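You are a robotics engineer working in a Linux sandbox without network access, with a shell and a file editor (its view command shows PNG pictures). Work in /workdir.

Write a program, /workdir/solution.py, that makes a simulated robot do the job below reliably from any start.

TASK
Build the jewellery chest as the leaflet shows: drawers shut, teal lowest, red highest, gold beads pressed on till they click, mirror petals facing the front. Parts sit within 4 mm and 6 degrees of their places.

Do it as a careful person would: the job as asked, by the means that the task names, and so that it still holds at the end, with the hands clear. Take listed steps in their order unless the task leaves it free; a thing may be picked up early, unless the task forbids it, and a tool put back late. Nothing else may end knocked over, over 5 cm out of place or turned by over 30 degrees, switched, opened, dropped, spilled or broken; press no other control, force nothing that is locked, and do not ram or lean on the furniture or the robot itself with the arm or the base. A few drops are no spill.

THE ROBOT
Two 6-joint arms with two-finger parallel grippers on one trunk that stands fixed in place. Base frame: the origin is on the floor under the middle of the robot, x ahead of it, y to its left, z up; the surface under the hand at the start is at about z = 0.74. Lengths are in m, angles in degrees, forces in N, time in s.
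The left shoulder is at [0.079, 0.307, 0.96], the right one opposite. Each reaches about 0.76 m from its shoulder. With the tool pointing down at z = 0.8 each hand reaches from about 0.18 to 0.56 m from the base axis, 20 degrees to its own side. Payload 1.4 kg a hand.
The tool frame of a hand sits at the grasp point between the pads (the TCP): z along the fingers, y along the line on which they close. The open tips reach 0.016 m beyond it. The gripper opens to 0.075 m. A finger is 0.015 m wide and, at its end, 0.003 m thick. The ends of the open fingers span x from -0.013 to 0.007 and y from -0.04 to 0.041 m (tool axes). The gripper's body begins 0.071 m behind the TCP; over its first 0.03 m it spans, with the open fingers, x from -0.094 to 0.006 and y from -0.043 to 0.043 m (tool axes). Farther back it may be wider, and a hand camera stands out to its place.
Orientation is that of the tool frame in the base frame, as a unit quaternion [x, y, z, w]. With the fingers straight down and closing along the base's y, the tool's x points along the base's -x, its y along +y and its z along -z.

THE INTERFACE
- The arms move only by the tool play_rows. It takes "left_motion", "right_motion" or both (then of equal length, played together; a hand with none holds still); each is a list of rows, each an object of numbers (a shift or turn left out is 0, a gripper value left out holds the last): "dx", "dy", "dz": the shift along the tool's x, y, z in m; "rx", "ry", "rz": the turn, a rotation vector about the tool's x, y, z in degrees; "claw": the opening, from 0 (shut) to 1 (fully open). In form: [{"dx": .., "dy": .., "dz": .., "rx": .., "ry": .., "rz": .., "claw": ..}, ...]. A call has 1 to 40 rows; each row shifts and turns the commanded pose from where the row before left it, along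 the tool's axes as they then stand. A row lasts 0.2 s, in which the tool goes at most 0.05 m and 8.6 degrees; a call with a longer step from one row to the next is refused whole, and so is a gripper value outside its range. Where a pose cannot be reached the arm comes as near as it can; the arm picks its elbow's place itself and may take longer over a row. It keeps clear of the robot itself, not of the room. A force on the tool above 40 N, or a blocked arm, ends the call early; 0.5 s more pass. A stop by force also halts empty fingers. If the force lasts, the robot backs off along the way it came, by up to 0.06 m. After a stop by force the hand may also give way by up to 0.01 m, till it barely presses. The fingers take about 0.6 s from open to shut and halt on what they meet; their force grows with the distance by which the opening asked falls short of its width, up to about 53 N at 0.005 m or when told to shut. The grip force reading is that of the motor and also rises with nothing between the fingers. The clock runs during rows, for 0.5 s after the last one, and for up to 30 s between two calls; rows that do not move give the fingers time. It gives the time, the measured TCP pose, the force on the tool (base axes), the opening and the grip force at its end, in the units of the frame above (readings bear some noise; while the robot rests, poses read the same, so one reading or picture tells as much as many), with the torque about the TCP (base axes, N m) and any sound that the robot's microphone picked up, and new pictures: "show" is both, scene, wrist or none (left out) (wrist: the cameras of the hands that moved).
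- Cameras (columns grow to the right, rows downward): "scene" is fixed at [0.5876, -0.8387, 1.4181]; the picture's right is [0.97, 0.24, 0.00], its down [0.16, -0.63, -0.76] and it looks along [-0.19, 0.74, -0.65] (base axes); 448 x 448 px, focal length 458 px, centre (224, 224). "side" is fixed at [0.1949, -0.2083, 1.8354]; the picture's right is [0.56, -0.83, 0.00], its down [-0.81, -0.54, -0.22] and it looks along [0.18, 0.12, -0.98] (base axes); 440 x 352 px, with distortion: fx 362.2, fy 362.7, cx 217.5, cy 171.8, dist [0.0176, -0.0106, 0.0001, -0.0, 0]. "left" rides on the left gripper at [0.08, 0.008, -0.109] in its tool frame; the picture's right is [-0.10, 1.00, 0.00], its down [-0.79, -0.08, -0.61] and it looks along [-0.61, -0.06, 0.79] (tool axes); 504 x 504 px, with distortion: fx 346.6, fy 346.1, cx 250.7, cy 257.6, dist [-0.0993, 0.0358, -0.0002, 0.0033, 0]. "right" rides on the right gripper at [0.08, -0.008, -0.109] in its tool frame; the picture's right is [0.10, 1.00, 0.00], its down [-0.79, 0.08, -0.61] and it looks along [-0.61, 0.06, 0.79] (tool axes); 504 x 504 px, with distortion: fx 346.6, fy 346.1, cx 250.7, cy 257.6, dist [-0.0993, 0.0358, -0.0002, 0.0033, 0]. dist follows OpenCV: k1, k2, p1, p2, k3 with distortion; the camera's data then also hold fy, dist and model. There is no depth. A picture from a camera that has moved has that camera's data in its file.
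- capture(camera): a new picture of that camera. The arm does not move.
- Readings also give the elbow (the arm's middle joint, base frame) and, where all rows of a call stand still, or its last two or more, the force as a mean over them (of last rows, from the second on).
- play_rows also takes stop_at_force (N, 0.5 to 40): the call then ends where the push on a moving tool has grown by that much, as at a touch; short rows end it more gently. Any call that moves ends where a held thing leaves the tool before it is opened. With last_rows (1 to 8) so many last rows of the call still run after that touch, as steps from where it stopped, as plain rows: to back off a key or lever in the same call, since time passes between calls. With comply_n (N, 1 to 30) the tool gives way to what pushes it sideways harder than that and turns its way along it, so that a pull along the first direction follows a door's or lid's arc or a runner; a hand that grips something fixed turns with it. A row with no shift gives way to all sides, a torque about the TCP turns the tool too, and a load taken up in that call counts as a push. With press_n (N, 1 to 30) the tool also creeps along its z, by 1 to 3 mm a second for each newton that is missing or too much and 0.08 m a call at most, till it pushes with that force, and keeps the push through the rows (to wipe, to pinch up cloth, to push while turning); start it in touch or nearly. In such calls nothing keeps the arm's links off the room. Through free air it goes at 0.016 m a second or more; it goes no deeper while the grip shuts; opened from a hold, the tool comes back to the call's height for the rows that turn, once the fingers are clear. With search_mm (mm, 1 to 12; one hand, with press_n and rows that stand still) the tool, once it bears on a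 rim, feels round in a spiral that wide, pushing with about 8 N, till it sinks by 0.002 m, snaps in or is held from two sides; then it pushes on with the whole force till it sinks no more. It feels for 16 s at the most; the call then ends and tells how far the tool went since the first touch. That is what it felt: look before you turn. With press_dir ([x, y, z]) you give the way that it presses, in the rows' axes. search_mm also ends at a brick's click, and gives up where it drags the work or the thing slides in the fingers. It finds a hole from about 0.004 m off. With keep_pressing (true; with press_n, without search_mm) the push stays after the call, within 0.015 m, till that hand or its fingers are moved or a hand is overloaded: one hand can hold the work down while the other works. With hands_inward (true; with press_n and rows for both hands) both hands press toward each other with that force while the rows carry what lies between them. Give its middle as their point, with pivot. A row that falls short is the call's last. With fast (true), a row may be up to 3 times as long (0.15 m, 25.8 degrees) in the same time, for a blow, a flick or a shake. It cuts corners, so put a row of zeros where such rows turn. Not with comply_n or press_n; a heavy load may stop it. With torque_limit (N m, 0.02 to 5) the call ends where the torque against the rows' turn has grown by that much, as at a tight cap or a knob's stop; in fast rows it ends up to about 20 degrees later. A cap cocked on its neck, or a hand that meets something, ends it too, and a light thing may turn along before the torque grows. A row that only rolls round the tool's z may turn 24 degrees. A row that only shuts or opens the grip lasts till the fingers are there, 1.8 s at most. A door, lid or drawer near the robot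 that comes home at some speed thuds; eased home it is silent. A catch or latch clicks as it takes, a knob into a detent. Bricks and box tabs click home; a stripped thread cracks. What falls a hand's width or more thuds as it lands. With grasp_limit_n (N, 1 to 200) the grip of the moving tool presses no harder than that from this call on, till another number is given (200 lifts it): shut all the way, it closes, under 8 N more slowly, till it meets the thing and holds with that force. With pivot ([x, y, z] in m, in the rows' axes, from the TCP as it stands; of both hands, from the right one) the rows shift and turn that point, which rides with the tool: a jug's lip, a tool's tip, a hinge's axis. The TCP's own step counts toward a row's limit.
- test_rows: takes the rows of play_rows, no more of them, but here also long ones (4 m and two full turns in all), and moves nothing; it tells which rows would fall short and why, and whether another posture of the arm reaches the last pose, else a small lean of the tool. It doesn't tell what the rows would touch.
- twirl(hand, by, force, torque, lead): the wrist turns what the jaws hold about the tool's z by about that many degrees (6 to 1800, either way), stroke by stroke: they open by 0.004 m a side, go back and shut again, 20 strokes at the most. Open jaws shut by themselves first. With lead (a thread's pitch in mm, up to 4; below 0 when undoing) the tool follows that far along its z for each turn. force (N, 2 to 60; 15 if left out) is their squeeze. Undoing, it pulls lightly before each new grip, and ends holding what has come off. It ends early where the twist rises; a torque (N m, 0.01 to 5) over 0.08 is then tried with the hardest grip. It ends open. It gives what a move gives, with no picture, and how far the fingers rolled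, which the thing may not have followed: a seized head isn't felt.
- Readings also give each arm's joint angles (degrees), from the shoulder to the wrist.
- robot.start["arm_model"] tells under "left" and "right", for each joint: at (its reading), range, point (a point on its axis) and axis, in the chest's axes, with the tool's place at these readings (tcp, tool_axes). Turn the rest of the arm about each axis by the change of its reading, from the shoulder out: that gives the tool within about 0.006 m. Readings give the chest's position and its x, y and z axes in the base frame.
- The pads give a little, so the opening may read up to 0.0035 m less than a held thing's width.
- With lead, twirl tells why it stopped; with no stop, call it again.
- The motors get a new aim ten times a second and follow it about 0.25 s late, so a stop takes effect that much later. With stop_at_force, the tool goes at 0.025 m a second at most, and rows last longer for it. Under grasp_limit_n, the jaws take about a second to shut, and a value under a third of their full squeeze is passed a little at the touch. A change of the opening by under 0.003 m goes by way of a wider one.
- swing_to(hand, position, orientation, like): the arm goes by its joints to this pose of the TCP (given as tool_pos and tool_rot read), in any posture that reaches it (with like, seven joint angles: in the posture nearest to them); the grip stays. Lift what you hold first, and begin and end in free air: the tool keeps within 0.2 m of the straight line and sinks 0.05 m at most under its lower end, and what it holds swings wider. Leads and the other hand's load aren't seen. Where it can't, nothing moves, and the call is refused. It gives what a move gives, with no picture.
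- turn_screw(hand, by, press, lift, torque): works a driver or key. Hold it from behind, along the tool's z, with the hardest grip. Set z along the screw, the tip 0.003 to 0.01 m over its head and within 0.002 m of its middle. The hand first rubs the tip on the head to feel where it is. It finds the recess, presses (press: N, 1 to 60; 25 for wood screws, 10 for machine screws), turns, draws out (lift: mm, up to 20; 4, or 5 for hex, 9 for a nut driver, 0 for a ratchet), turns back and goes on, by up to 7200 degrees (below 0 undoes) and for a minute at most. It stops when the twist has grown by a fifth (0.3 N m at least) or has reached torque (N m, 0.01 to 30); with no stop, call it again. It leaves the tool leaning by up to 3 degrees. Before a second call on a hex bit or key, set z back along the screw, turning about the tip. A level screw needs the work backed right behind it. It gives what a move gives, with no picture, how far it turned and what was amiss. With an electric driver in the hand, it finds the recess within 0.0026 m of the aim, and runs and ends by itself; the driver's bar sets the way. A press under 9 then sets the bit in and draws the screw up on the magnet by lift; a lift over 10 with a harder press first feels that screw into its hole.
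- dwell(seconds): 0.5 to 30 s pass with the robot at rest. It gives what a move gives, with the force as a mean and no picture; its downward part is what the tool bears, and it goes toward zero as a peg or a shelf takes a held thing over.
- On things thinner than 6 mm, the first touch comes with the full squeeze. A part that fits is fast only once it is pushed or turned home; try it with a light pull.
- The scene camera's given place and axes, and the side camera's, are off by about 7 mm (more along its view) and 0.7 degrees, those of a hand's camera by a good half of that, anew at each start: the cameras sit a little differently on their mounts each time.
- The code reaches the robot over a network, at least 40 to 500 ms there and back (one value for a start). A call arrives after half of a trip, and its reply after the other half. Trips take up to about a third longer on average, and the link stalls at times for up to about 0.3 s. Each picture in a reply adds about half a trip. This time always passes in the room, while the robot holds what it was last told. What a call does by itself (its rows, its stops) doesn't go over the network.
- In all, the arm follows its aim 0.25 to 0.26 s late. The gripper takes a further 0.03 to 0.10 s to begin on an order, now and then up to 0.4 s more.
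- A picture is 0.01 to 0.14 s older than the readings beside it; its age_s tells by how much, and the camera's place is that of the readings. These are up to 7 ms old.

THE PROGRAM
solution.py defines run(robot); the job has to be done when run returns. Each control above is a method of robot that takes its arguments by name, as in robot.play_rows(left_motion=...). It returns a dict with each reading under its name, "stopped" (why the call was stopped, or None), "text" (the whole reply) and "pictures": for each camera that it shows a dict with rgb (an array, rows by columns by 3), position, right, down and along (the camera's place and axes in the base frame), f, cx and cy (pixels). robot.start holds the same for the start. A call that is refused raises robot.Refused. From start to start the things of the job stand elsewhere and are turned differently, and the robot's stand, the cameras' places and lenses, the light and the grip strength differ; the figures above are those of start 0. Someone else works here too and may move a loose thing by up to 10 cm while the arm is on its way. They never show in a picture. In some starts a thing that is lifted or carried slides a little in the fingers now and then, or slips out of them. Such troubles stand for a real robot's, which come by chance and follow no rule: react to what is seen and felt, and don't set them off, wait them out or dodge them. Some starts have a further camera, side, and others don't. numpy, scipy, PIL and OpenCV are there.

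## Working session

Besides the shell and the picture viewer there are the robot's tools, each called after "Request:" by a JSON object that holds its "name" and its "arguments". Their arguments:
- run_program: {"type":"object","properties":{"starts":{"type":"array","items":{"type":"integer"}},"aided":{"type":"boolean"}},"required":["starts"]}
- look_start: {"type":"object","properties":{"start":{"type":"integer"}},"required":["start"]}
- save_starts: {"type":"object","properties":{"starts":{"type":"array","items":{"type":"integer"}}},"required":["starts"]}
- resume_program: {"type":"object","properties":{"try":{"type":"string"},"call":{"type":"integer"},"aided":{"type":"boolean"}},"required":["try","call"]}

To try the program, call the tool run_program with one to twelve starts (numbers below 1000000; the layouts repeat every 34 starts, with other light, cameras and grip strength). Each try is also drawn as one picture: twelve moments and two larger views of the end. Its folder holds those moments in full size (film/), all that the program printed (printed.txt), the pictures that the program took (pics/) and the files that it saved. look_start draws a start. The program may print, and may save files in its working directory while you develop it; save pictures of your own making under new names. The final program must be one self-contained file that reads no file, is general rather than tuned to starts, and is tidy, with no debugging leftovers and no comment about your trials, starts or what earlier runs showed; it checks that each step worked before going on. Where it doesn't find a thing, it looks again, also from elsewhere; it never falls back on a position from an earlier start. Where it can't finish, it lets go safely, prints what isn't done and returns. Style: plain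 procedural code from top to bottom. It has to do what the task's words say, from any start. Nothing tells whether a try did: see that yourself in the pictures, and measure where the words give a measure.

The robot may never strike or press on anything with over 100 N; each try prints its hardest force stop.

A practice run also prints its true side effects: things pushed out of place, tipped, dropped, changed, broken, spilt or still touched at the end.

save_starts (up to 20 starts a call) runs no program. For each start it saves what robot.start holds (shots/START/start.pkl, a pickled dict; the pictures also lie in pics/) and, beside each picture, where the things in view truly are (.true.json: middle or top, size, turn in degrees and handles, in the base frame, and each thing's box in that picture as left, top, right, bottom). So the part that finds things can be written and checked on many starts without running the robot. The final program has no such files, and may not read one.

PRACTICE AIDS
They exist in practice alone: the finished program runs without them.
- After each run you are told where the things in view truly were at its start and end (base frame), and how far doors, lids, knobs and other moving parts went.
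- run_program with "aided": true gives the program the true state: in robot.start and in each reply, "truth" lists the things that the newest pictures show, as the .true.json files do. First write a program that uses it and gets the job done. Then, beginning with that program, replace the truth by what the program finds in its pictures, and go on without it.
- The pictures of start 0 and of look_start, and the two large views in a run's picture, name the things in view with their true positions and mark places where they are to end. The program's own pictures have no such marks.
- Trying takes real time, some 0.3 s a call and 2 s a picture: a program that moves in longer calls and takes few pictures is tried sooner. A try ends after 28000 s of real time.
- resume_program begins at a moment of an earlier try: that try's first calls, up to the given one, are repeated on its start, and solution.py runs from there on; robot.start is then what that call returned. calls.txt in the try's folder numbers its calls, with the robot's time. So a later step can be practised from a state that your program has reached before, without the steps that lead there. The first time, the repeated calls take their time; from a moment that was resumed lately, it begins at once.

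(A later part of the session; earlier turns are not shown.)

```bash
cd /workdir && cat tmp/t95.py; cat dev.py; cat tmp/t81.py; cat src/h_fit.py
```

```text
import sys; K=float(sys.argv[1]); sys.argv=['x']
exec(open('/workdir/tmp/blind.py').read().split("TRIES=1")[0])
_pc=posture_cost
def posture_cost(arm,q): return _pc(arm,q)+K*(np.maximum(-38-q[...,2].min(0),0)/4)**2
cache={}; N=[];EL=[]
for s in (0,1,6,2,7,22,24,4,23,10,12,18,26):
    w,org=blind_world(s,1); w.update(cache); out=[]
    for h in HANDS: park(w,h)
    for name,JOB in leaflet().items():
        if 'petal' in name or 'back' in name or name=='top':
            st=plan(w,name,JOB); a=w['arms'][st[-1]['hand']]
            hover=shifted(st[-1]['put'],JOB['aside']-(JOB['entry']+HOVER)*JOB['way'])
            e=joints_to(a,np.stack([hover,st[-1]['put']])@st[-1]['grasp'])[:,2].min()
            out.append('%d:%4.0f'%(len(st)-1,e)); N.append(len(st)-1); EL.append(e)
        w['parts'][name].update(pose=JOB['goal'],holder=None)
    print(s,org[:2].round(),*out,sep='  ',flush=True); cache={k:v for k,v in w.items() if 'grasps' in k}
EL=np.array(EL); print(K,'handovers',sum(N),'elbow<-45',(EL<-45).sum(),'<-40',(EL<-40).sum())
import sys,glob; sys.path.insert(0,'/workdir')
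from tools import *
for _f in sorted(glob.glob('/workdir/src/*.py')): exec(compile(open(_f).read(),_f,'exec'),globals())
np.set_printoptions(suppress=True,precision=2,linewidth=200)
def rect(view,origin,u,v,nu,nv,res=.25,tick=10):
    "image with rows along -v, columns along u; nu=(min,max)"
    U,V=np.meshgrid(np.arange(nu[0],nu[1],res),np.arange(nv[1],nv[0],-res))
    P=np.array(origin,float)+U[...,None]*np.array(u)+V[...,None]*np.array(v)
    q=pixels_of(view,P).astype(np.float32)
    im=cv2.remap(view['rgb'],q[...,0],q[...,1],cv2.INTER_CUBIC)
    im=(255*(im/255.)**.75).astype(np.uint8)
    for a in range(int(np.ceil(nu[0]/tick))*tick,int(nu[1]),tick):
        c=int(round((a-nu[0])/res)); cv2.putText(im,str(a),(c-8,12),0,.35,(255,0,0))
        for b in range(int(np.ceil(nv[0]/tick))*tick,int(nv[1]),tick):
            r=int(round((nv[1]-b)/res)); cv2.drawMarker(im,(c,r),(255,0,0),cv2.MARKER_CROSS,4)
    for b in range(int(np.ceil(nv[0]/tick))*tick,int(nv[1]),tick): cv2.putText(im,str(b),(0,int(round((nv[1]-b)/res))+4),0,.35,(255,0,0))
    return im
def views(run):
    V=pickle.load(open(glob.glob(f'/workdir/runs/{run}*/views.pkl')[0],'rb'))
    for v in V: v['log']=np.log(cv2.GaussianBlur(v['rgb'].astype(np.float32),(0,0),.7)+12)
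    return V
def overlay(view,bodies,screens=(),k=2,crop=None,colour=(255,0,0),gamma=.7):
    im=up((255*(view['rgb']/255.)**gamma).astype(np.uint8),k)
    for i,(sh,T) in enumerate(bodies):
        px=edge_evidence(view,sh,T,T[:3,3],list(screens)+list(bodies[:i])+list(bodies[i+1:]),np.zeros(1))[3]
        for p in (px+.5)*k-.5: cv2.circle(im,(int(p[0]*8),int(p[1]*8)),6,colour,-1,cv2.LINE_AA,3)
    return im if crop is None else im[crop[1]*k:crop[3]*k,crop[0]*k:crop[2]*k]

def revive(v):
    "world and view of a saved look"
    st=pickle.loads(pickle.dumps(v['state'])); w=dict(st); w['parts']={n:dict(p,shape=SHAPES[p['kind']]) for n,p in st['parts'].items()}
    v=dict(v); a=w['arms'][v['camera']]; v['hand']=hand_bodies(tool_at(a),a['gap'])[:3]; add_tones(w,v,v['ground']); return w,v
def shown(v,k=1,crop=None,model=False):
    "saved view with its fits drawn"
    w,v=revive(v); im=up((255*(v['rgb']/255.)**.7).astype(np.uint8),k)
    F=[(v['pose'],[(p['kind'],pose_of(w,n)) for n,p in w['parts'].items() if p['known']])] if model else v.get('fits',[])
    for (T,bodies),col in zip(F,[(255,0,0),(0,255,0),(0,80,255),(255,255,0)]*3):
        u=dict(v,pose=T); B=[(SHAPES[n],P) for n,P in bodies]
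        for i,(sh,P) in enumerate(B):
            px=edge_evidence(u,sh,P,P[:3,3],B[:i]+B[i+1:]+v['hand'],np.zeros(1))[3]
            for p in (px+.5)*k-.5: cv2.circle(im,(int(p[0]*8),int(p[1]*8)),5,col,-1,cv2.LINE_AA,3)
    return im if crop is None else im[int(crop[1]*k):int(crop[3]*k),int(crop[0]*k):int(crop[2]*k)]
SHAPES['peg']=PEG
exec(open('/workdir/dev.py').read())
ims=[]
for a in sys.argv[1:]:
    run,ks=a.split(':'); V=views(run)
    for k in ks.split(','):
        m=k.endswith('m'); k=k.rstrip('m')
        im=np.ascontiguousarray(cv2.resize(shown(V[int(k)],1,model=m),(400,400),interpolation=cv2.INTER_AREA)); cv2.putText(im,run[-3:]+' '+k,(3,14),0,.5,(255,255,0)); ims.append(im)
save(grid(ims,4),'b1.png')


# ---------------------------------------------------------------- fitting shapes to pictures

# A pose's score is the share of its edges on contrast, plus this much for the right colours
# next to them, less this much for each squared standard deviation from where it was expected.
COLOUR_WEIGHT, DOUBT_WEIGHT = 0.5, 0.005


def strength(change):
    """The size of a change in the logarithms of red, green and blue; that of hue counts more."""
    light = change.mean(-1)
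    return np.sqrt(light ** 2 + 3 * ((change - light[..., None]) ** 2).sum(-1))


def edge_evidence(view, shape, T, pivot, screens, steps):
    """For each point on the shape's visible edges: how a nudge about the pivot moves it across the
    edge, and at the given steps (pixels) across, the picture's contrast and how well the colours next to it fit."""
    eye, edges = view["pose"][:3, 3], shape["edges"] @ T[:3, :3].T
    points = edges[:, 0] + T[:3, 3]
    facing = (edges[:, 2:] * unit(eye - points)[:, None]).sum(2) > 0.02
    use = (facing[:, 0] != facing[:, 1]) | (facing.all(1) & ((edges[:, 2] * edges[:, 3]).sum(1) < 0.65))
    use &= in_picture(view, pixels_of(view, points), 5) & ((points - eye) @ view["pose"][:3, 2] > 25)
    use[use] = ~(hidden(points[use], eye, [(shape, T)], -0.2) | hidden(points[use], eye, screens, 1.2))
    points, edges, facing, colours = points[use], edges[use], facing[use], shape["edge colours"][use]
    pixels = pixels_of(view, points)
    slopes = np.stack([pixels_of(view, points + 0.1 * axis) - pixels for axis in (X, Y, Z)], 2) / 0.1
    along = (slopes @ edges[:, 1, :, None])[..., 0]
    long_enough = length(along) > 0.25 * np.abs(slopes).max((1, 2))
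    along = unit(along + 1e-9)
    across = along[:, ::-1] * [-1, 1]
    by_shift = (across[:, None] @ slopes)[:, 0]
    A = np.c_[by_shift, np.radians(cross(points - pivot, by_shift))]
    line = pixels[:, None] + steps[:, None] * across[:, None]
    tones = np.array([[sample(view["log"], line + (a * across + b * along)[:, None]) for b in (-2, 0, 2)] for a in (-0.7, 0.7)])
    contrast = np.maximum(strength((tones[1] - tones[0]).mean(0)) - 0.25 * strength((tones[:, 2] - tones[:, 0]).mean(0)), 0)
    fitting = np.zeros_like(contrast)
    for k in (0, 1):
        inward = (unit(cross(cross(edges[:, 3 - k], edges[:, 2 + k]), edges[:, 2 + k])) * by_shift).sum(1)
        inside, outside = (line + (offset[:, None] * across)[:, None] for offset in (np.clip(2 * inward, -2, 2), -2 * np.sign(inward)))
        for colour in set(colours[:, k]) & set(view.get("like", ())):
            rows = (colours[:, k] == colour) & facing[:, k]
            within, beyond = (sample(view["like"][colour], spots[rows]) for spots in (inside, outside))
            fitting[rows] += np.where(facing[rows, 1 - k, None], within / 2, within - beyond / 2)
    return A[long_enough], contrast[long_enough], fitting[long_enough], pixels[long_enough]


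def crests(contrast):
    """Contrast scaled to 0 .. 1 where it peaks across the edge, 0 elsewhere."""
    return (contrast >= ndimage.maximum_filter1d(contrast, 5, axis=1)) * contrast ** 2 / (contrast ** 2 + 0.05 ** 2)


def shares_of(A, doubt):
    """Weights of the edge points: more for those that alone tell of some nudge."""
    pull = (A @ np.linalg.solve(np.eye(6) + doubt @ A.T @ A * 5 / len(A), doubt) * A).sum(1)
    pull = 1 + np.minimum(pull / pull.mean(), 6)
    return pull / pull.sum()


def rough_steps(A, contrast, fitting, steps, doubt, offset, width):
    """Distinct nudges with high scores, the best first, by a random search that narrows from `width` pixels to one.

    The offset is the nudge already made."""
    chance, peaks, shares = np.random.default_rng(0), crests(contrast), shares_of(A, doubt)
    values, vectors = np.linalg.eigh(doubt)
    root, pitch = vectors * np.sqrt(np.maximum(values, 1e-9)), steps[1] - steps[0]
    A, centre, best = A @ root, np.linalg.solve(root, offset), np.zeros((1, 6))
    for blur in np.geomspace(width, 1, 2 + int(2.3 * np.log(width))):
        span, pull = 1.5 * blur / pitch, A * np.sqrt(shares)[:, None]
        kernel = -(np.arange(-int(span), int(span) + 1) / (span + 0.1)) ** 2
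        table = ndimage.grey_dilation(peaks, structure=kernel[None], mode="nearest") + COLOUR_WEIGHT * fitting
        spread = np.linalg.cholesky(np.linalg.inv(np.eye(6) + pull.T @ pull / (1.2 * blur) ** 2))
        if blur == width and not offset.any():
            spread = 1.2 * np.eye(6)
        tried = np.vstack([best, best[chance.integers(len(best), size=1500)] + chance.normal(size=(1500, 6)) @ spread.T])
        index = np.clip(((tried @ A.T - steps[0]) / pitch + 0.5).astype(int), 0, len(steps) - 1)
        scores = table[np.arange(len(A)), index] @ shares - DOUBT_WEIGHT * ((tried + centre) ** 2).sum(1)
        tried, best = tried[np.argsort(-scores)[:300]], []
        while len(tried) and len(best) < 30:
            best.append(tried[0])
            tried = tried[length((tried - tried[0]) @ pull.T) > (blur / 2 if blur > 1.01 else 2)]
        best = np.array(best)
    return best @ root.T


def settle(evidence, guess, T, doubt, views):
    """From a rough pose to the nearest good one: its score, the pose, and the share of its edges that show."""
    wide, near = np.arange(-14, 14, 0.7), np.arange(-4, 4.1, 0.5)
    for width in (None, 2, 1.5, 1.2):
        A, contrast, fitting = evidence(T, near if width else wide)
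        if len(A) < 12:
            return -np.inf, guess, 0.0
        if width is None:
            T = nudged(T, rough_steps(A, contrast, fitting, wide, doubt, difference(T, guess), 2.3)[0])
            continue
        peaks, rows = crests(contrast), np.arange(len(A))
        index = (peaks * np.sqrt(contrast) * np.exp(-0.5 * (near / width) ** 2))[:, 1:-1].argmax(1) + 1
        before, peak, after = (contrast[rows, index + k] for k in (-1, 0, 1))
        miss = near[index] + 0.5 * np.clip(0.5 * (after - before) / np.maximum(2 * peak - before - after, 1e-6), -1, 1)
        step, offset, peaks = np.zeros(6), difference(T, guess), peaks[rows, index]
        for _ in range(3):
            trust = peaks / (1 + ((miss - A @ step) / (0.5 * width)) ** 2) ** 2 * min(1, 20 * views / len(A)) / 0.5 ** 2
            H = A.T @ (A * trust[:, None])
            step = np.linalg.solve(np.eye(6) + doubt @ H, doubt @ (A.T @ (trust * miss) + H @ offset)) - offset
        T = nudged(T, step)
    shares, miss, offset = shares_of(A, doubt), miss - A @ step, difference(T, guess)
    score = shares @ (peaks * np.maximum(1 - (miss / 2) ** 2, 0) + COLOUR_WEIGHT * fitting[:, len(near) // 2])
    return score - DOUBT_WEIGHT * offset @ np.linalg.pinv(doubt) @ offset, T, shares @ ((np.abs(miss) < 1.2) & (peaks > 0.3))


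def fit_bodies(sights, bodies, doubt):
    """Moves the (shape, pose) bodies as one, within the doubt about the first, till their edges meet the pictures'.

    sights are (view, screening bodies) pairs.  Gives the first body's pose, and the share of the edges that show there."""
    def evidence(T, steps):
        moved = [(shape, T @ inverse(guess) @ each) for shape, each in bodies]
        found = [edge_evidence(view, *body, T[:3, 3], screens + moved[:i] + moved[i + 1:], steps)
                 for view, screens in sights for i, body in enumerate(moved)]
        return [np.vstack(column) for column in zip(*found)][:3]

    guess = bodies[0][1]
    A = evidence(guess, np.zeros(1))[0]
    if len(A) < 12:
        return guess, 0.0
    spread = np.sqrt((A @ doubt * A).sum(1))
    reach = np.clip(4 + 3 * spread.max(), 6, 80)
    steps = np.arange(-reach, reach, 0.7)
    rough = rough_steps(*evidence(guess, steps), steps, doubt, np.zeros(6), max(1.5, 0.45 * spread.mean()))
    return max((settle(evidence, guess, nudged(guess, step), doubt, len(sights)) for step in rough[:3]), key=lambda each: each[0])[1:]
```

```bash
cd /workdir && cat src/l_act.py
```

```text
# ---------------------------------------------------------------- taking hold

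def doubt_at(T, doubt, point):
    """Restates a doubt about nudges of T, in its own axes, for nudges about the point in the outer axes."""
    R = T[:3, :3]
    A = np.hstack([np.vstack([R, 0 * R]), twists(T[None, :3, 3], R.T, point)])
    return A @ doubt @ A.T


def ray_doubt(view, point, across, along):
    """A doubt about a shift of the point, across and along the view's ray to it."""
    ray = unit(point - view["pose"][:3, 3])
    return np.pad(across ** 2 * np.eye(3) + (along ** 2 - across ** 2) * np.outer(ray, ray), (0, 3))


def see_held(world, views, name, slip, astray):
    """Corrects a held part's place in its hand by the views.  Tells whether it showed in them.

    It may have slid and turned on the pads by `slip`, and the hand itself may be `astray` (mm and degrees)."""
    part = world["parts"][name]
    tool, T = tool_at(world["arms"][part["holder"]]), pose_of(world, name)
    sights = [(view, screens_in(world, view, [name])) for view in views]
    if part["kind"] == "bead":
        # A bead's outline tells little of its distance: the first view places it across its ray, the second along that.
        seen, support = fit_bodies(sights[:1], [(part["shape"], T)], ray_doubt(views[0], T[:3, 3], max(1.5, astray), 0.3))
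        for sight in sights[1:]:
            closer, shown = fit_bodies([sight], [(part["shape"], seen)], ray_doubt(views[0], T[:3, 3], 0.5, 2.5))
            seen = closer if shown > 0.5 else seen
    else:
        spread = np.hypot((slip, 0.3, slip, 0.7, slip, 0.7), np.repeat((astray, astray / 3), 3))
        seen, support = fit_bodies(sights, [(part["shape"], T)], doubt_at(tool, np.diag(spread ** 2), T[:3, 3]))
    if support > 0.5:
        part["pose"] = inverse(tool) @ seen
    return support > 0.5


def still_held(world, name):
    """Whether the fingers still close on the part.  If not, it has to be looked for below them."""
    part = world["parts"][name]
    if part["holder"] and abs(world["arms"][part["holder"]]["gap"] - part["gap"]) > max(1.5, 0.25 * part["gap"]):
        part.update(pose=pose(pose_of(world, name)[:3, 3] * (1, 1, 0)), holder=None, known=False, sure=False, fallen=True)
    return part["holder"] is not None


def relax(world, hand):
    """Takes the load off the arm."""
    arm = world["arms"][hand]
    play(world, hand, paced(arm, np.array([arm["aim"], arm["q"] + arm["bias"]]), 20))


def let_go(world, hand, opening, sidestep=0):
    """Opens the fingers and draws them back, and by the sidestep away from the camera's side."""
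    relax(world, hand)
    for name in held_by(world, hand):
        world["parts"][name].update(pose=pose_of(world, name), holder=None)
    set_claw(world, hand, opening)
    glide(world, hand, tool_at(world["arms"][hand]) @ BACK_OFF @ pose(-sidestep * X))


def grip(world, name, step, opening):
    """Closes in on the part and shuts the fingers, which centre it.  Tells whether it is between them."""
    hand, part, arm = step["hand"], world["parts"][name], world["arms"][step["hand"]]
    T, broad = pose_of(world, name) @ step["grasp"], part["kind"] in ("side", "back", "top")
    # On a drawer's wall the fingers keep away from its front till the last moment, lest they drag it.
    sidestep = 5 * (step["width"] < 4)
    if arrive(world, hand, T @ pose(-sidestep * X), T[:3, 2], 14, 2 if broad and step["width"] < 25 else 1.2):
        if sidestep:
            glide(world, hand, T)
        # Where there is little to pinch, the fingers are first laid on the board, or on the shoulders beside a tab.
        elif apply(T, 16 * Z)[2] < 3.6 and part["kind"] != "bead":
            glide(world, hand, shifted(T, -5 * Z))
        elif broad and step["width"] > 25 and step["grasp"][2, 3] > 50:
            glide(world, hand, shifted(T, -4 * pose_of(world, name)[:3, 2]))
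        miss = difference(inverse(tool_at(arm)) @ T, np.eye(4)) * (1, 0, 1, 0, 1, 0)
        set_claw(world, hand, 0)
        if max(step["width"] - 4, 1) < arm["gap"] < step["width"] + 3:
            part.update(pose=nudged(np.eye(4), miss) @ inverse(step["grasp"]), holder=hand, gap=arm["gap"])
            return True
    let_go(world, hand, opening, sidestep)
    return False


def close_up(world, hand, T, opening):
    """Brings the open hand to a pose from which it can close in on T, and takes a picture there."""
    arm, ready = world["arms"][hand], T @ BACK_OFF
    if travel(world, hand, joints_to(arm, ready), opening) and arrive(world, hand, ready @ pose(6 * Z), T[:3, 2], 6, 3):
        return look(world, hand)
    return None


def pick(world, name, step):
    hand, part, arm = step["hand"], world["parts"][name], world["arms"][step["hand"]]
    part["pose"], T = step["pick"], step["pick"] @ step["grasp"]
    q = joints_to(arm, np.stack([T @ BACK_OFF, T]))
    opening = opening_at(arm, q, step["width"], obstacles(world, [name]))[0]
    view = make_way(world, hand, q) and close_up(world, hand, T, opening)
    doubt = spread_doubt(part, 1.5, 0.7, 2 if part["kind"] == "top" else 0.7, 1.5) * (1 + 2 * part["fallen"])
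    seen, support, share = refit(world, view, name, doubt) if view else (None, 0, 1)
    # A part that others hide from here is taken where it was seen last.
    if support > (0.57 if part["kind"] == "top" else 0.5) or (share < 0.05 and view["placed"]):
        part["pose"] = seen
        if grip(world, name, step, opening):
            return glide(world, hand, shifted(tool_at(arm), step["out"])) and still_held(world, name)
    elif view:
        follow_board(world, hand)
    part["sure"] = False
    return False


def plannable(world, name, job, T):
    """Whether the part could be taken to its goal if it lay at T."""
    part = {**world["parts"][name], "pose": T, "holder": None, "fallen": True, "tried": []}
    steps = plan({**world, "parts": {**world["parts"], name: part}}, name, job)
    return steps is not None and "put" in steps[-1]


def set_down(world, name, job=None):
    """Lays a held part on a free patch of the board, as upright as the hand allows and so that the job can go on from there."""
    part, chance, count = world["parts"][name], world["chance"], 40000
    hand, arm, shape = part["holder"], world["arms"][part["holder"]], part["shape"]
    R = hand_turns(chance, (-100, 100), (-40, 90), (-115, 115), count)
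    laid = pose(chance.uniform((-160, -370, 0), (60, 370, 0), (count, 3)), R @ part["pose"][:3, :3])
    laid[:, 2, 3] = 1.5 - apply(laid, shape["corners"])[..., 2].min(1)
    ups = (np.array(resting_poses(shape))[:, None] @ spins_of(part["kind"]))[..., 2, :3].reshape(-1, 3)
    up, T = ups[(laid[:, 2, :3] @ ups.T).argmax(1)], laid @ inverse(part["pose"])
    leaning = (laid[:, :3, :3] @ up[..., None])[..., 0]
    tilt = np.degrees(np.arccos(np.minimum(leaning[:, 2:], 1))) * unit(cross(leaning, Z) + 1e-9)
    q = joints_to(arm, np.stack([shifted(T, 35 * Z), T, T @ BACK_OFF]))
    cost = posture_cost(arm, q) + length(tilt) / 3 - 8 * up[:, 2] + np.abs(laid[:, 0, 3] + 80) / 100
    cost[skin_of(hand_bodies(T, arm["gap"] + 14), 12)[..., 2].min(1) < 1.5] = np.inf
    others, choices = part_bodies(world, [name]), []
    for i in [i for i in np.argsort(cost)[:600] if cost[i] < np.inf]:
        if (len(choices) < 6 and room(arm, q[:2, i], arm["gap"], others, [(shape, part["pose"])]).min() > 25
                and room(arm, q[:, i], arm["gap"] + 14, obstacles(world, [name])).min() > 1.2):
            landed = nudged(laid[i], np.r_[0, 0, 0, tilt[i]])
            choices.append(i)
            if job is None or plannable(world, name, job, shifted(landed, -apply(landed, shape["corners"])[:, 2].min() * Z)):
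                choices = [i] + choices
                break
    for i in choices[:3]:
        if make_way(world, hand, q[:, i]) and travel(world, hand, q[0, i]):
            arrive(world, hand, shifted(T[i], 8 * Z), -Z, 8, 2)
            glide(world, hand, T[i])
            break
    let_go(world, hand, arm["gap"] + 14)
    part.update(sure=False, fallen=True, tried=[])


def drag(world, name, job):
    """Draws a part that cannot be pinched where it lies into the open, under the shut fingertips."""
    part, chance, bodies = world["parts"][name], world["chance"], obstacles(world, [name])
    shape, shifts = part["shape"], chance.uniform(-100, 100, (200, 3)) * (1, 1, 0)
    moved = apply(part["pose"], shape["skin"][::5]) + np.linspace(0, 1, 8)[:, None, None, None] * shifts[:, None]
    spare = clearance(moved, part_bodies(world, [name]), 70).min(-1)
    free = (spare > np.minimum(spare[0], 3) - 0.7).all(0) & (np.abs(moved[-1, ..., :2] - BOARD_MIDDLE) < BOARD_HALF).all((1, 2))
    shifts = shifts[free][np.argsort(-spare[-1, free])]
    shifts = sorted(shifts[:10], key=lambda shift: not plannable(world, name, job, shifted(part["pose"], shift))) + list(shifts[10:30])
    spots = apply(part["pose"], shape["faces"][shape["faces"][:, 1] @ part["pose"][2, :3] > 0.85, 0])
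    spots = spots[np.argsort(length(spots - apply(part["pose"], centre_of(shape))) - 3 * spots[:, 2])[:25]]
    for shift in shifts if len(spots) else []:
        T = pose(chance.choice(spots, 600), hand_turns(chance, (-130, 130), (-20, 40), (-20, 20), 600)) @ pose(-16 * Z)
        for hand, arm in world["arms"].items():
            q = joints_to(arm, shifted(T, np.array([30 * Z, 2 * Z, 2 * Z + shift / 2, 2 * Z + shift, 30 * Z + shift])[:, None]))
            cost = posture_cost(arm, q) + length(T[:, :3, 3] + 16 * T[:, :3, 2] - spots[0]) / 10
            for i in [i for i in np.argsort(cost)[:25] if cost[i] < np.inf]:
                if room(arm, q[:, i], 0, bodies).min() > 3 and make_way(world, hand, q[:, i]) and travel(world, hand, q[0, i], 0):
                    arrive(world, hand, shifted(T[i], 12 * Z), -Z, 8, 2)
                    bias, arm["bias"] = arm["bias"], arm["bias"] + joints_to(arm, shifted(T[i], -12 * Z)) - joints_to(arm, T[i])
                    done = glide(world, hand, T[i]) and glide(world, hand, shifted(T[i], shift), 6)
                    arm["bias"] = bias
                    glide(world, hand, shifted(tool_at(arm), 35 * Z))
                    part.update(pose=shifted(part["pose"], shift * done), sure=False, fallen=True)
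                    return True
    return False


def look_aslant(world, hand, T):
    """A picture of what the fingers would pinch at T, from one side."""
    arm, swings = world["arms"][hand], world["chance"].uniform((-55, -25, -25), (55, 25, 25), (300, 3))
    q = joints_to(arm, T @ pose(R=turn(swings)) @ pose(-Z * world["chance"].uniform(55, 100, (300, 1))))
    cost = posture_cost(arm, q[None]) + np.abs(np.abs(swings[:, 0]) - 40) / 4 + length(swings[:, 1:]) / 20
    for i in np.argsort(cost)[:40]:
        if cost[i] < 9 and free_room(world, hand, q[[i]], 75)[0] > 22:
            return look(world, hand) if travel(world, hand, q[i], 75) else None
    return None


def hand_over(world, name, step):
    """The taker looks at the part from the side, then from where it closes in."""
    taker, giver = step["hand"], world["arms"][OTHER[step["hand"]]]
    if not (make_way(world, giver["name"], step["meeting"][None]) and travel(world, giver["name"], step["meeting"]) and still_held(world, name)):
        return False
    view = look_aslant(world, taker, pose_of(world, name) @ step["grasp"])
    seen = view and still_held(world, name) and see_held(world, [view], name, 5, 1.5)
    view = still_held(world, name) and close_up(world, taker, pose_of(world, name) @ step["grasp"], step["width"] + 26)
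    if not (view and still_held(world, name) and (see_held(world, [view], name, 1 if seen else 4, 1.8) or seen)):
        return False
    width = giver["gap"]
    if not grip(world, name, step, step["width"] + 26):
        return False
    let_go(world, giver["name"], width + 22)
    return still_held(world, name)


# ---------------------------------------------------------------- fitting parts together

def anchor(world, view, names, play):
    """Moves the view so that these parts show where they are taken to stand.  Tells how well they showed, 0 if not at all."""
    bodies = [(world["parts"][name]["shape"], world["parts"][name]["pose"]) for name in names]
    T = bodies[0][1]
    doubt = np.diag(play) ** 2 + doubt_at(pose(view["pose"][:3, 3]), view["doubt"], T[:3, 3])
    seen, support = fit_bodies([(view, screens_in(world, view, names))], bodies, doubt)
    if support < 0.45:
        return 0
    place_view(world, view, T @ inverse(seen) @ view["pose"])
    return support


def sight_peg(world, view, job):
    """Moves the view across its ray so that the peg for a bead shows just where it is taken to be."""
    T = pose_of(world, job["on"][0])
    seen, support = fit_bodies([(view, screens_in(world, view, job["on"]))], [(PEG, T)], ray_doubt(view, job["mouth"], 1.3, 0))
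    if support > 0.5:
        place_view(world, view, T @ inverse(seen) @ view["pose"])


def take_aim(world, name, job, goal):
    """Measures the held part against its place, with its own hand's camera and with the other one.

    The other hand looks from two sides if the first does not see the place, and stays to watch if it is out of the way."""
    part = world["parts"][name]
    hand, arm, other = part["holder"], world["arms"][part["holder"]], world["arms"][OTHER[part["holder"]]]
    targets = [outline_near(world, names, job["mouth"]) for names in ([name], job["on"])]
    # A bead shows only between the fingers; other parts are seen best face on.
    own, wishes = look(world, hand), {"athwart": job["way"] / 2, "along": tool_at(arm)[:3, 0 if job["snaps"] else 1]}
    anchored = anchor(world, own, job["on"], job["play"])
    if anchored and job["snaps"]:
        sight_peg(world, own, job)
    views, watch = [own] if anchored else [], None
    for count in range(4):
        if len(views) < 2:
            watch = look_at(world, OTHER[hand], targets, steep=35, distance=180, wanted=28, **wishes)
            support = watch and anchor(world, watch, job["on"], job["play"])
            if watch and support < 0.58 and count == 0:
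                if follow_board(world, OTHER[hand]):
                    return False
            elif support:
                views.append(watch)
                wishes = {"athwart": 1.3 * unit(job["mouth"] - watch["pose"][:3, 3])}
    seen = views and still_held(world, name) and see_held(world, views, name, 2.5 * len(views), 0.7 if anchored else 2.5)
    T = goal @ inverse(part["pose"]) if seen else tool_at(arm)
    q = joints_to(arm, np.stack([T, T @ BACK_OFF, shifted(T, -job["entry"] * job["way"])]))
    stays = watch and min(room(arm, q, arm["gap"] + 22, arm_bodies(other)).min() - 5, leeway(arm, q, other, other["q"]).min()) > 12
    world["watcher"] = OTHER[hand] if stays else None
    return (stays or park(world, OTHER[hand])) and seen


def rub(world, hand, way, ease):
    """Moves the command once round a small circle about the way, rocking the tool, and eases the push by so many mm."""
    arm = world["arms"][hand]
    radii = turn(np.arange(0, 361, 45)[:, None] * way) @ np.roll(way, 1)
    steps = np.vstack([np.c_[4 * radii, 0.8 * cross(way, radii)], np.zeros(6)]) - np.r_[ease * way, 0, 0, 0]
    play(world, hand, arm["aim"] + joints_to(arm, nudged(tool_at(arm), steps)) - joints_to(arm, tool_at(arm)))


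def peck(world, name, job, goal, count):
    """Sets the part lightly against its place and rubs it about there, each time a little elsewhere, till it enters.

    Tells whether it did."""
    part, way, lift = world["parts"][name], job["way"], job["lift"] * Z
    hand, touching = part["holder"], shifted(goal, lift - job["entry"] * way)
    tip, path = apply(inverse(touching), job["mouth"]), np.array([3 * lift - 6 * way, 0 * way, min(job["throat"] + 3.5, job["entry"]) * way])
    for spread in 0.6 * np.arange(count):
        corners = shifted(touching, path + spread * cross(way, world["chance"].normal(size=3))) @ inverse(part["pose"])
        if not (arrive(world, hand, corners[0], -unit(path[0]), 8, 1) and creep(world, hand, corners) and still_held(world, name)):
            break
        # Rubbing would slide a bead off the tip of its peg.
        if (apply(pose_of(world, name), tip) - job["mouth"]) @ way < job["throat"] and not job["snaps"]:
            rub(world, hand, way, -3)
        reached = apply(pose_of(world, name), tip) - job["mouth"]
        if world["snapped"] or reached @ way > job["throat"]:
            return world["snapped"] or length(cross(reached, way)) < (3 if job["snaps"] else 4.5)
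    return world["snapped"]


def thrust(world, hand, way):
    return -(world["reply"][hand + "_contact_force"] @ way)


def shove(world, hand, way, distance, most=10):
    """Pushes the tool so far along the way, leading it by up to `most` mm and steering it back onto its line.

    It stops at a snap, and well short of the force that would slide the board."""
    arm = world["arms"][hand]
    start, steer, lead, gone, snapped = tool_at(arm), np.zeros(6), 5.0, 0.0, world["snapped"]
    for _ in range(60):
        on_line = shifted(start, gone * way)
        steer = np.clip(steer + 0.4 * (joints_to(arm, on_line) - arm["q"]), -4, 4)
        along = joints_to(arm, shifted(on_line, way)) - joints_to(arm, on_line)
        aim = joints_to(arm, on_line) + lead * along + FRICTION * np.sign(along) + arm["bias"] + steer
        played = play(world, hand, paced(arm, np.array([arm["aim"], aim]), 12))
        before, gone = gone, (tool_at(arm) - start)[:3, 3] @ way
        hard = lead >= most or (lead > 5 and thrust(world, hand, way) > 10)
        if not played or world["snapped"] > snapped or gone > distance or (hard and gone < before + 0.7):
            break
        lead = min(lead + 3.5 * (not hard), most) if gone < before + 2 else max(lead - 1, 5)
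    return gone


def steady(world, hand, pushing):
    """Leans this hand's shut fingers on the top, so that the other hand does not tip the chest as it pushes on to a pose.

    Tells whether it does."""
    arm, other = world["arms"][hand], world["arms"][OTHER[hand]]
    pushed = joints_to(other, pushing)
    bodies = arm_bodies(other) + arm_bodies(other, pushed)
    spots = apply(pose_of(world, "top"), world["chance"].uniform((-30, -45, 13), (-10, 45, 13), (30000, 3)))
    T = pose(spots, hand_turns(world["chance"], (-100, 100), (0, 80), (-115, 115), len(spots))) @ pose(-16 * Z)
    q = joints_to(arm, np.stack([shifted(T, 30 * Z), T]))
    cost = posture_cost(arm, q) + 3 * np.arccos(-T[:, 2, 2]) + length(q[0] - arm["q"]) / 100
    usable = np.nonzero(cost < np.inf)[0][:800]
    crowded = 45 - room(arm, q[1, usable], 0, bodies, enough=45, stride=5) if len(usable) else 0
    for i in usable[np.argsort(cost[usable] + crowded / 3)][:60]:
        if min(free_room(world, hand, q[:1, i], 0)[0] - 20, room(arm, q[1:, i], 0, obstacles(world, ["top"]))[0] - 5,
               room(arm, q[1:, i], 0, bodies)[0] - 18, leeway(arm, q[1:, i], other, pushed)[0] - 15) > 0:
            world["watcher"] = None
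            set_claw(world, hand, 0)
            if not (travel(world, hand, q[0, i]) and arrive(world, hand, shifted(T[i], 14 * Z), -Z, 8, 3)):
                return False
            shove(world, hand, -Z, 25, 20)
            return True
    return False


def ease_off(world, hand, steadied):
    """Ends a push, and then lifts the other hand if it steadied the chest."""
    relax(world, hand)
    if steadied:
        glide(world, OTHER[hand], shifted(tool_at(world["arms"][OTHER[hand]]), 35 * Z))


def stop_short(world, name, job, goal):
    """How far short of home a part is let go: a drawer where the hand still clears the chest.

    None if it cannot be brought in far enough as it is held."""
    part, shorts = world["parts"][name], np.arange(15, 39) if job["short"] else np.array([0, job["entry"]])
    arm = world["arms"][part["holder"]]
    q = joints_to(arm, shifted(goal, -shorts[:, None] * job["way"]) @ inverse(part["pose"]))
    if not job["short"]:
        return 0 if joint_margin(arm, q).min() > -12 else None
    spare = np.minimum(room(arm, q, arm["gap"] + 8, obstacles(world, [name])), joint_margin(arm, q) + 2)
    clear = spare > np.interp(shorts, (25, 35), (5, 2))
    return shorts[clear.argmax()] if clear.any() else None


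def drive(world, name, job, goal, short):
    """Pushes a part that has entered on till it is so far short of home, and rubs it free where it sticks.

    Tells whether it got far enough in to stay there by itself."""
    hand, way = world["parts"][name]["holder"], job["way"]
    for _ in range(3):
        left = (goal - pose_of(world, name))[:3, 3] @ way - short
        if not still_held(world, name) or shove(world, hand, way, left + 2 * (not short)) > left - 2.5:
            break
        rub(world, hand, way, 0)
    return still_held(world, name) and (goal - pose_of(world, name))[:3, 3] @ way < (40 if short else job["entry"] / 2)


def snap_on(world, name, job):
    """Pushes a bead on its peg, and on for as long as that only shuts the drawer.  Tells whether it clicked."""
    hand, way = world["parts"][name]["holder"], job["way"]
    for _ in range(4):
        if world["snapped"] or not still_held(world, name) or shove(world, hand, way, 5, 8.5) < 5 or thrust(world, hand, way) > 5:
            break
    # A bead that bears such a push is well on its peg, and only jams there.
    if thrust(world, hand, way) > 6 and not (world["snapped"] or job["tips"]):
        rub(world, hand, way, -1.5)
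    return world["snapped"]


def put(world, name, job, goal):
    """Takes the held part to its place and lets it go there.  Tells whether it went in."""
    part, way = world["parts"][name], job["way"]
    hand, arm = part["holder"], world["arms"][part["holder"]]
    hover = shifted(goal, job["aside"] + 4 * job["lift"] * Z - (job["entry"] + HOVER) * way)
    q, barred, board = joints_to(arm, np.stack([hover, goal]) @ inverse(part["pose"])), len(arm["barred"]), arm["board"]
    if not (make_way(world, hand, q) and travel(world, hand, q[0])):
        return False
    for pecks in (2, 3, 4):
        if len(arm["barred"]) > barred or arm["board"] is not board or not still_held(world, name):
            return False
        arrive(world, hand, hover @ inverse(part["pose"]), way, 6, 3)
        if not (still_held(world, name) and take_aim(world, name, job, goal)):
            continue
        short = stop_short(world, name, job, goal)
        if short is None:
            return False
        steadied = job["tips"] and steady(world, OTHER[hand], goal @ inverse(part["pose"]))
        if steadied:
            camera, view = tool_at(arm) @ camera_seat(arm), look(world, hand)
            place_view(world, view, camera)
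            sight_peg(world, view, job)
        entered = peck(world, name, job, goal, pecks) and (snap_on(world, name, job) if job["snaps"] else drive(world, name, job, goal, short))
        ease_off(world, hand, steadied)
        if entered:
            q = joints_to(arm, np.stack([tool_at(arm), tool_at(arm) @ BACK_OFF]))
            let_go(world, hand, opening_at(arm, q, arm["gap"], obstacles(world, [name]))[0], 8 * (short > 0))
            return True
        if part["holder"]:
            glide(world, hand, shifted(tool_at(arm), ((hover - pose_of(world, name))[:3, 3] @ way) * way))
        if job["snaps"]:
            # A bead that is drawn off its peg may draw the drawer out.
            job["play"] = (6,) + job["play"][1:]
    if job["snaps"] and still_held(world, name):
        # A bead that was pressed in vain may have turned in the fingers, which does not show there.
        set_down(world, name, job)
    return False


def pressing_pose(world, name, job, short):
    """The hand that best presses a part home from so far short, and the pose at which that ends."""
    way, bodies, (spot, gap) = job["way"], obstacles(world, [name]), job["push"]
    yaw, pitch = (each.ravel() for each in np.meshgrid(np.arange(-45, 46, 15), np.arange(0, 91, 5)))
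    R = hand_turn(yaw, pitch)
    tips = apply(pose(R=R), box((-5, 6.3), (-gap / 2 - 1, gap / 2 + 1), (16,)))
    foremost = R @ (0.5, 0, 16)
    foremost += ((tips @ way).max(1) - foremost @ way)[:, None] * way
    T, best = pose(apply(job["goal"], spot) - foremost, R), (np.inf, None, None)
    for hand, arm in world["arms"].items():
        q = joints_to(arm, np.stack([T, shifted(T, -short * way), shifted(T, -(short + 28) * way)]))
        cost = posture_cost(arm, q) + np.where(R[:, :, 2] @ way > 0.6, 6 * (1 - R[:, :, 2] @ way), np.inf) + np.abs(yaw) / 15
        for i in [i for i in np.argsort(cost)[:40] if cost[i] < np.inf]:
            total = cost[i] + crowding(room(arm, q[:, i], gap, bodies).min())
            if total < best[0]:
                best = total, hand, T[i]
    return best[1:]


def press(world, name, job):
    """Pushes a part that has entered its place the rest of the way, with the fingertips on a spot of it."""
    part, way, (spot, gap) = world["parts"][name], job["way"], job["push"]
    rest = apply(job["goal"], spot) - apply(part["pose"], spot)
    short, droop = (job["goal"] - part["pose"])[:3, 3] @ way, rest[2] * (rest[2] > 2.5)
    hand, T = pressing_pose(world, name, job, short)
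    if hand is None:
        return False
    arm, ready, world["watcher"] = world["arms"][hand], shifted(T, -(short + 17) * way), None
    q = joints_to(arm, np.stack([ready, T]))
    if not (make_way(world, hand, q) and travel(world, hand, q[0], gap)):
        return False
    arrive(world, hand, ready, way, 6, 2)
    look(world, hand)
    if arrive(world, hand, shifted(ready, 12 * way - droop * Z), way, 8, 1.5):
        steadied = job["tips"] and steady(world, OTHER[hand], T)
        if droop:
            # A drawer that droops jams unless its front is lifted on the way.
            shove(world, hand, unit(way + 0.4 * Z), 2.7 * droop)
        for _ in range(3):
            shove(world, hand, way, (T - tool_at(arm))[:3, 3] @ way + 3 + 3 * job["snaps"])
            left = (T - tool_at(arm))[:3, 3] @ way
            if left < 4:
                break
            rub(world, hand, way, 0)
        part["pose"] = shifted(job["goal"], -np.clip(left, 1, max(short, 1)) * way)
        ease_off(world, hand, steadied)
    glide(world, hand, shifted(tool_at(arm), -min(35, short + 20) * way))
    return True


def inspect(world, name, job, goal):
    """How far short of its goal a part that was let go sits, or None if it does not show on the way there."""
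    part, way = world["parts"][name], job["way"]
    part["pose"] = shifted(goal, -max((goal - part["pose"])[:3, 3] @ way, 0) * way)
    # A drawer that stands out may droop.
    droop, out = unit(np.array([0, 0, -0.72, 0, -1, 0])), (job["short"] > 0) * (goal - part["pose"])[0, 3]
    doubt = spread_doubt(part, 0.7, 0.7, 1.2, 1.2) + (out / 9) ** 2 * np.outer(droop, droop)
    doubt[:3, :3] += 3.5 ** 2 * np.outer(way, way)
    hands = sorted(HANDS, key=lambda hand: length(tool_at(world["arms"][hand])[:3, 3] - job["mouth"]))
    for hand in [None] * bool(world["watcher"]) + hands:
        if hand is None:
            view = look(world, world["watcher"])
        else:
            targets = [outline_near(world, names, job["mouth"]) for names in ([name], job["against"])]
            view = look_at(world, hand, targets, steep=35, athwart=way, along=goal[:3, 1])
        if view and (anchor(world, view, job["against"], job["play"]) or view["placed"]):
            seen, support, _ = refit(world, view, name, doubt)
            miss = difference(seen, goal)
            miss -= np.clip(miss @ droop, 0, out / 3.5) * droop
            if support > 0.45 and length(cross(miss[:3], way)) < 3.5 and length(miss[3:]) < 5.5:
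                part["pose"] = seen
                return -miss[:3] @ way
    return None
```

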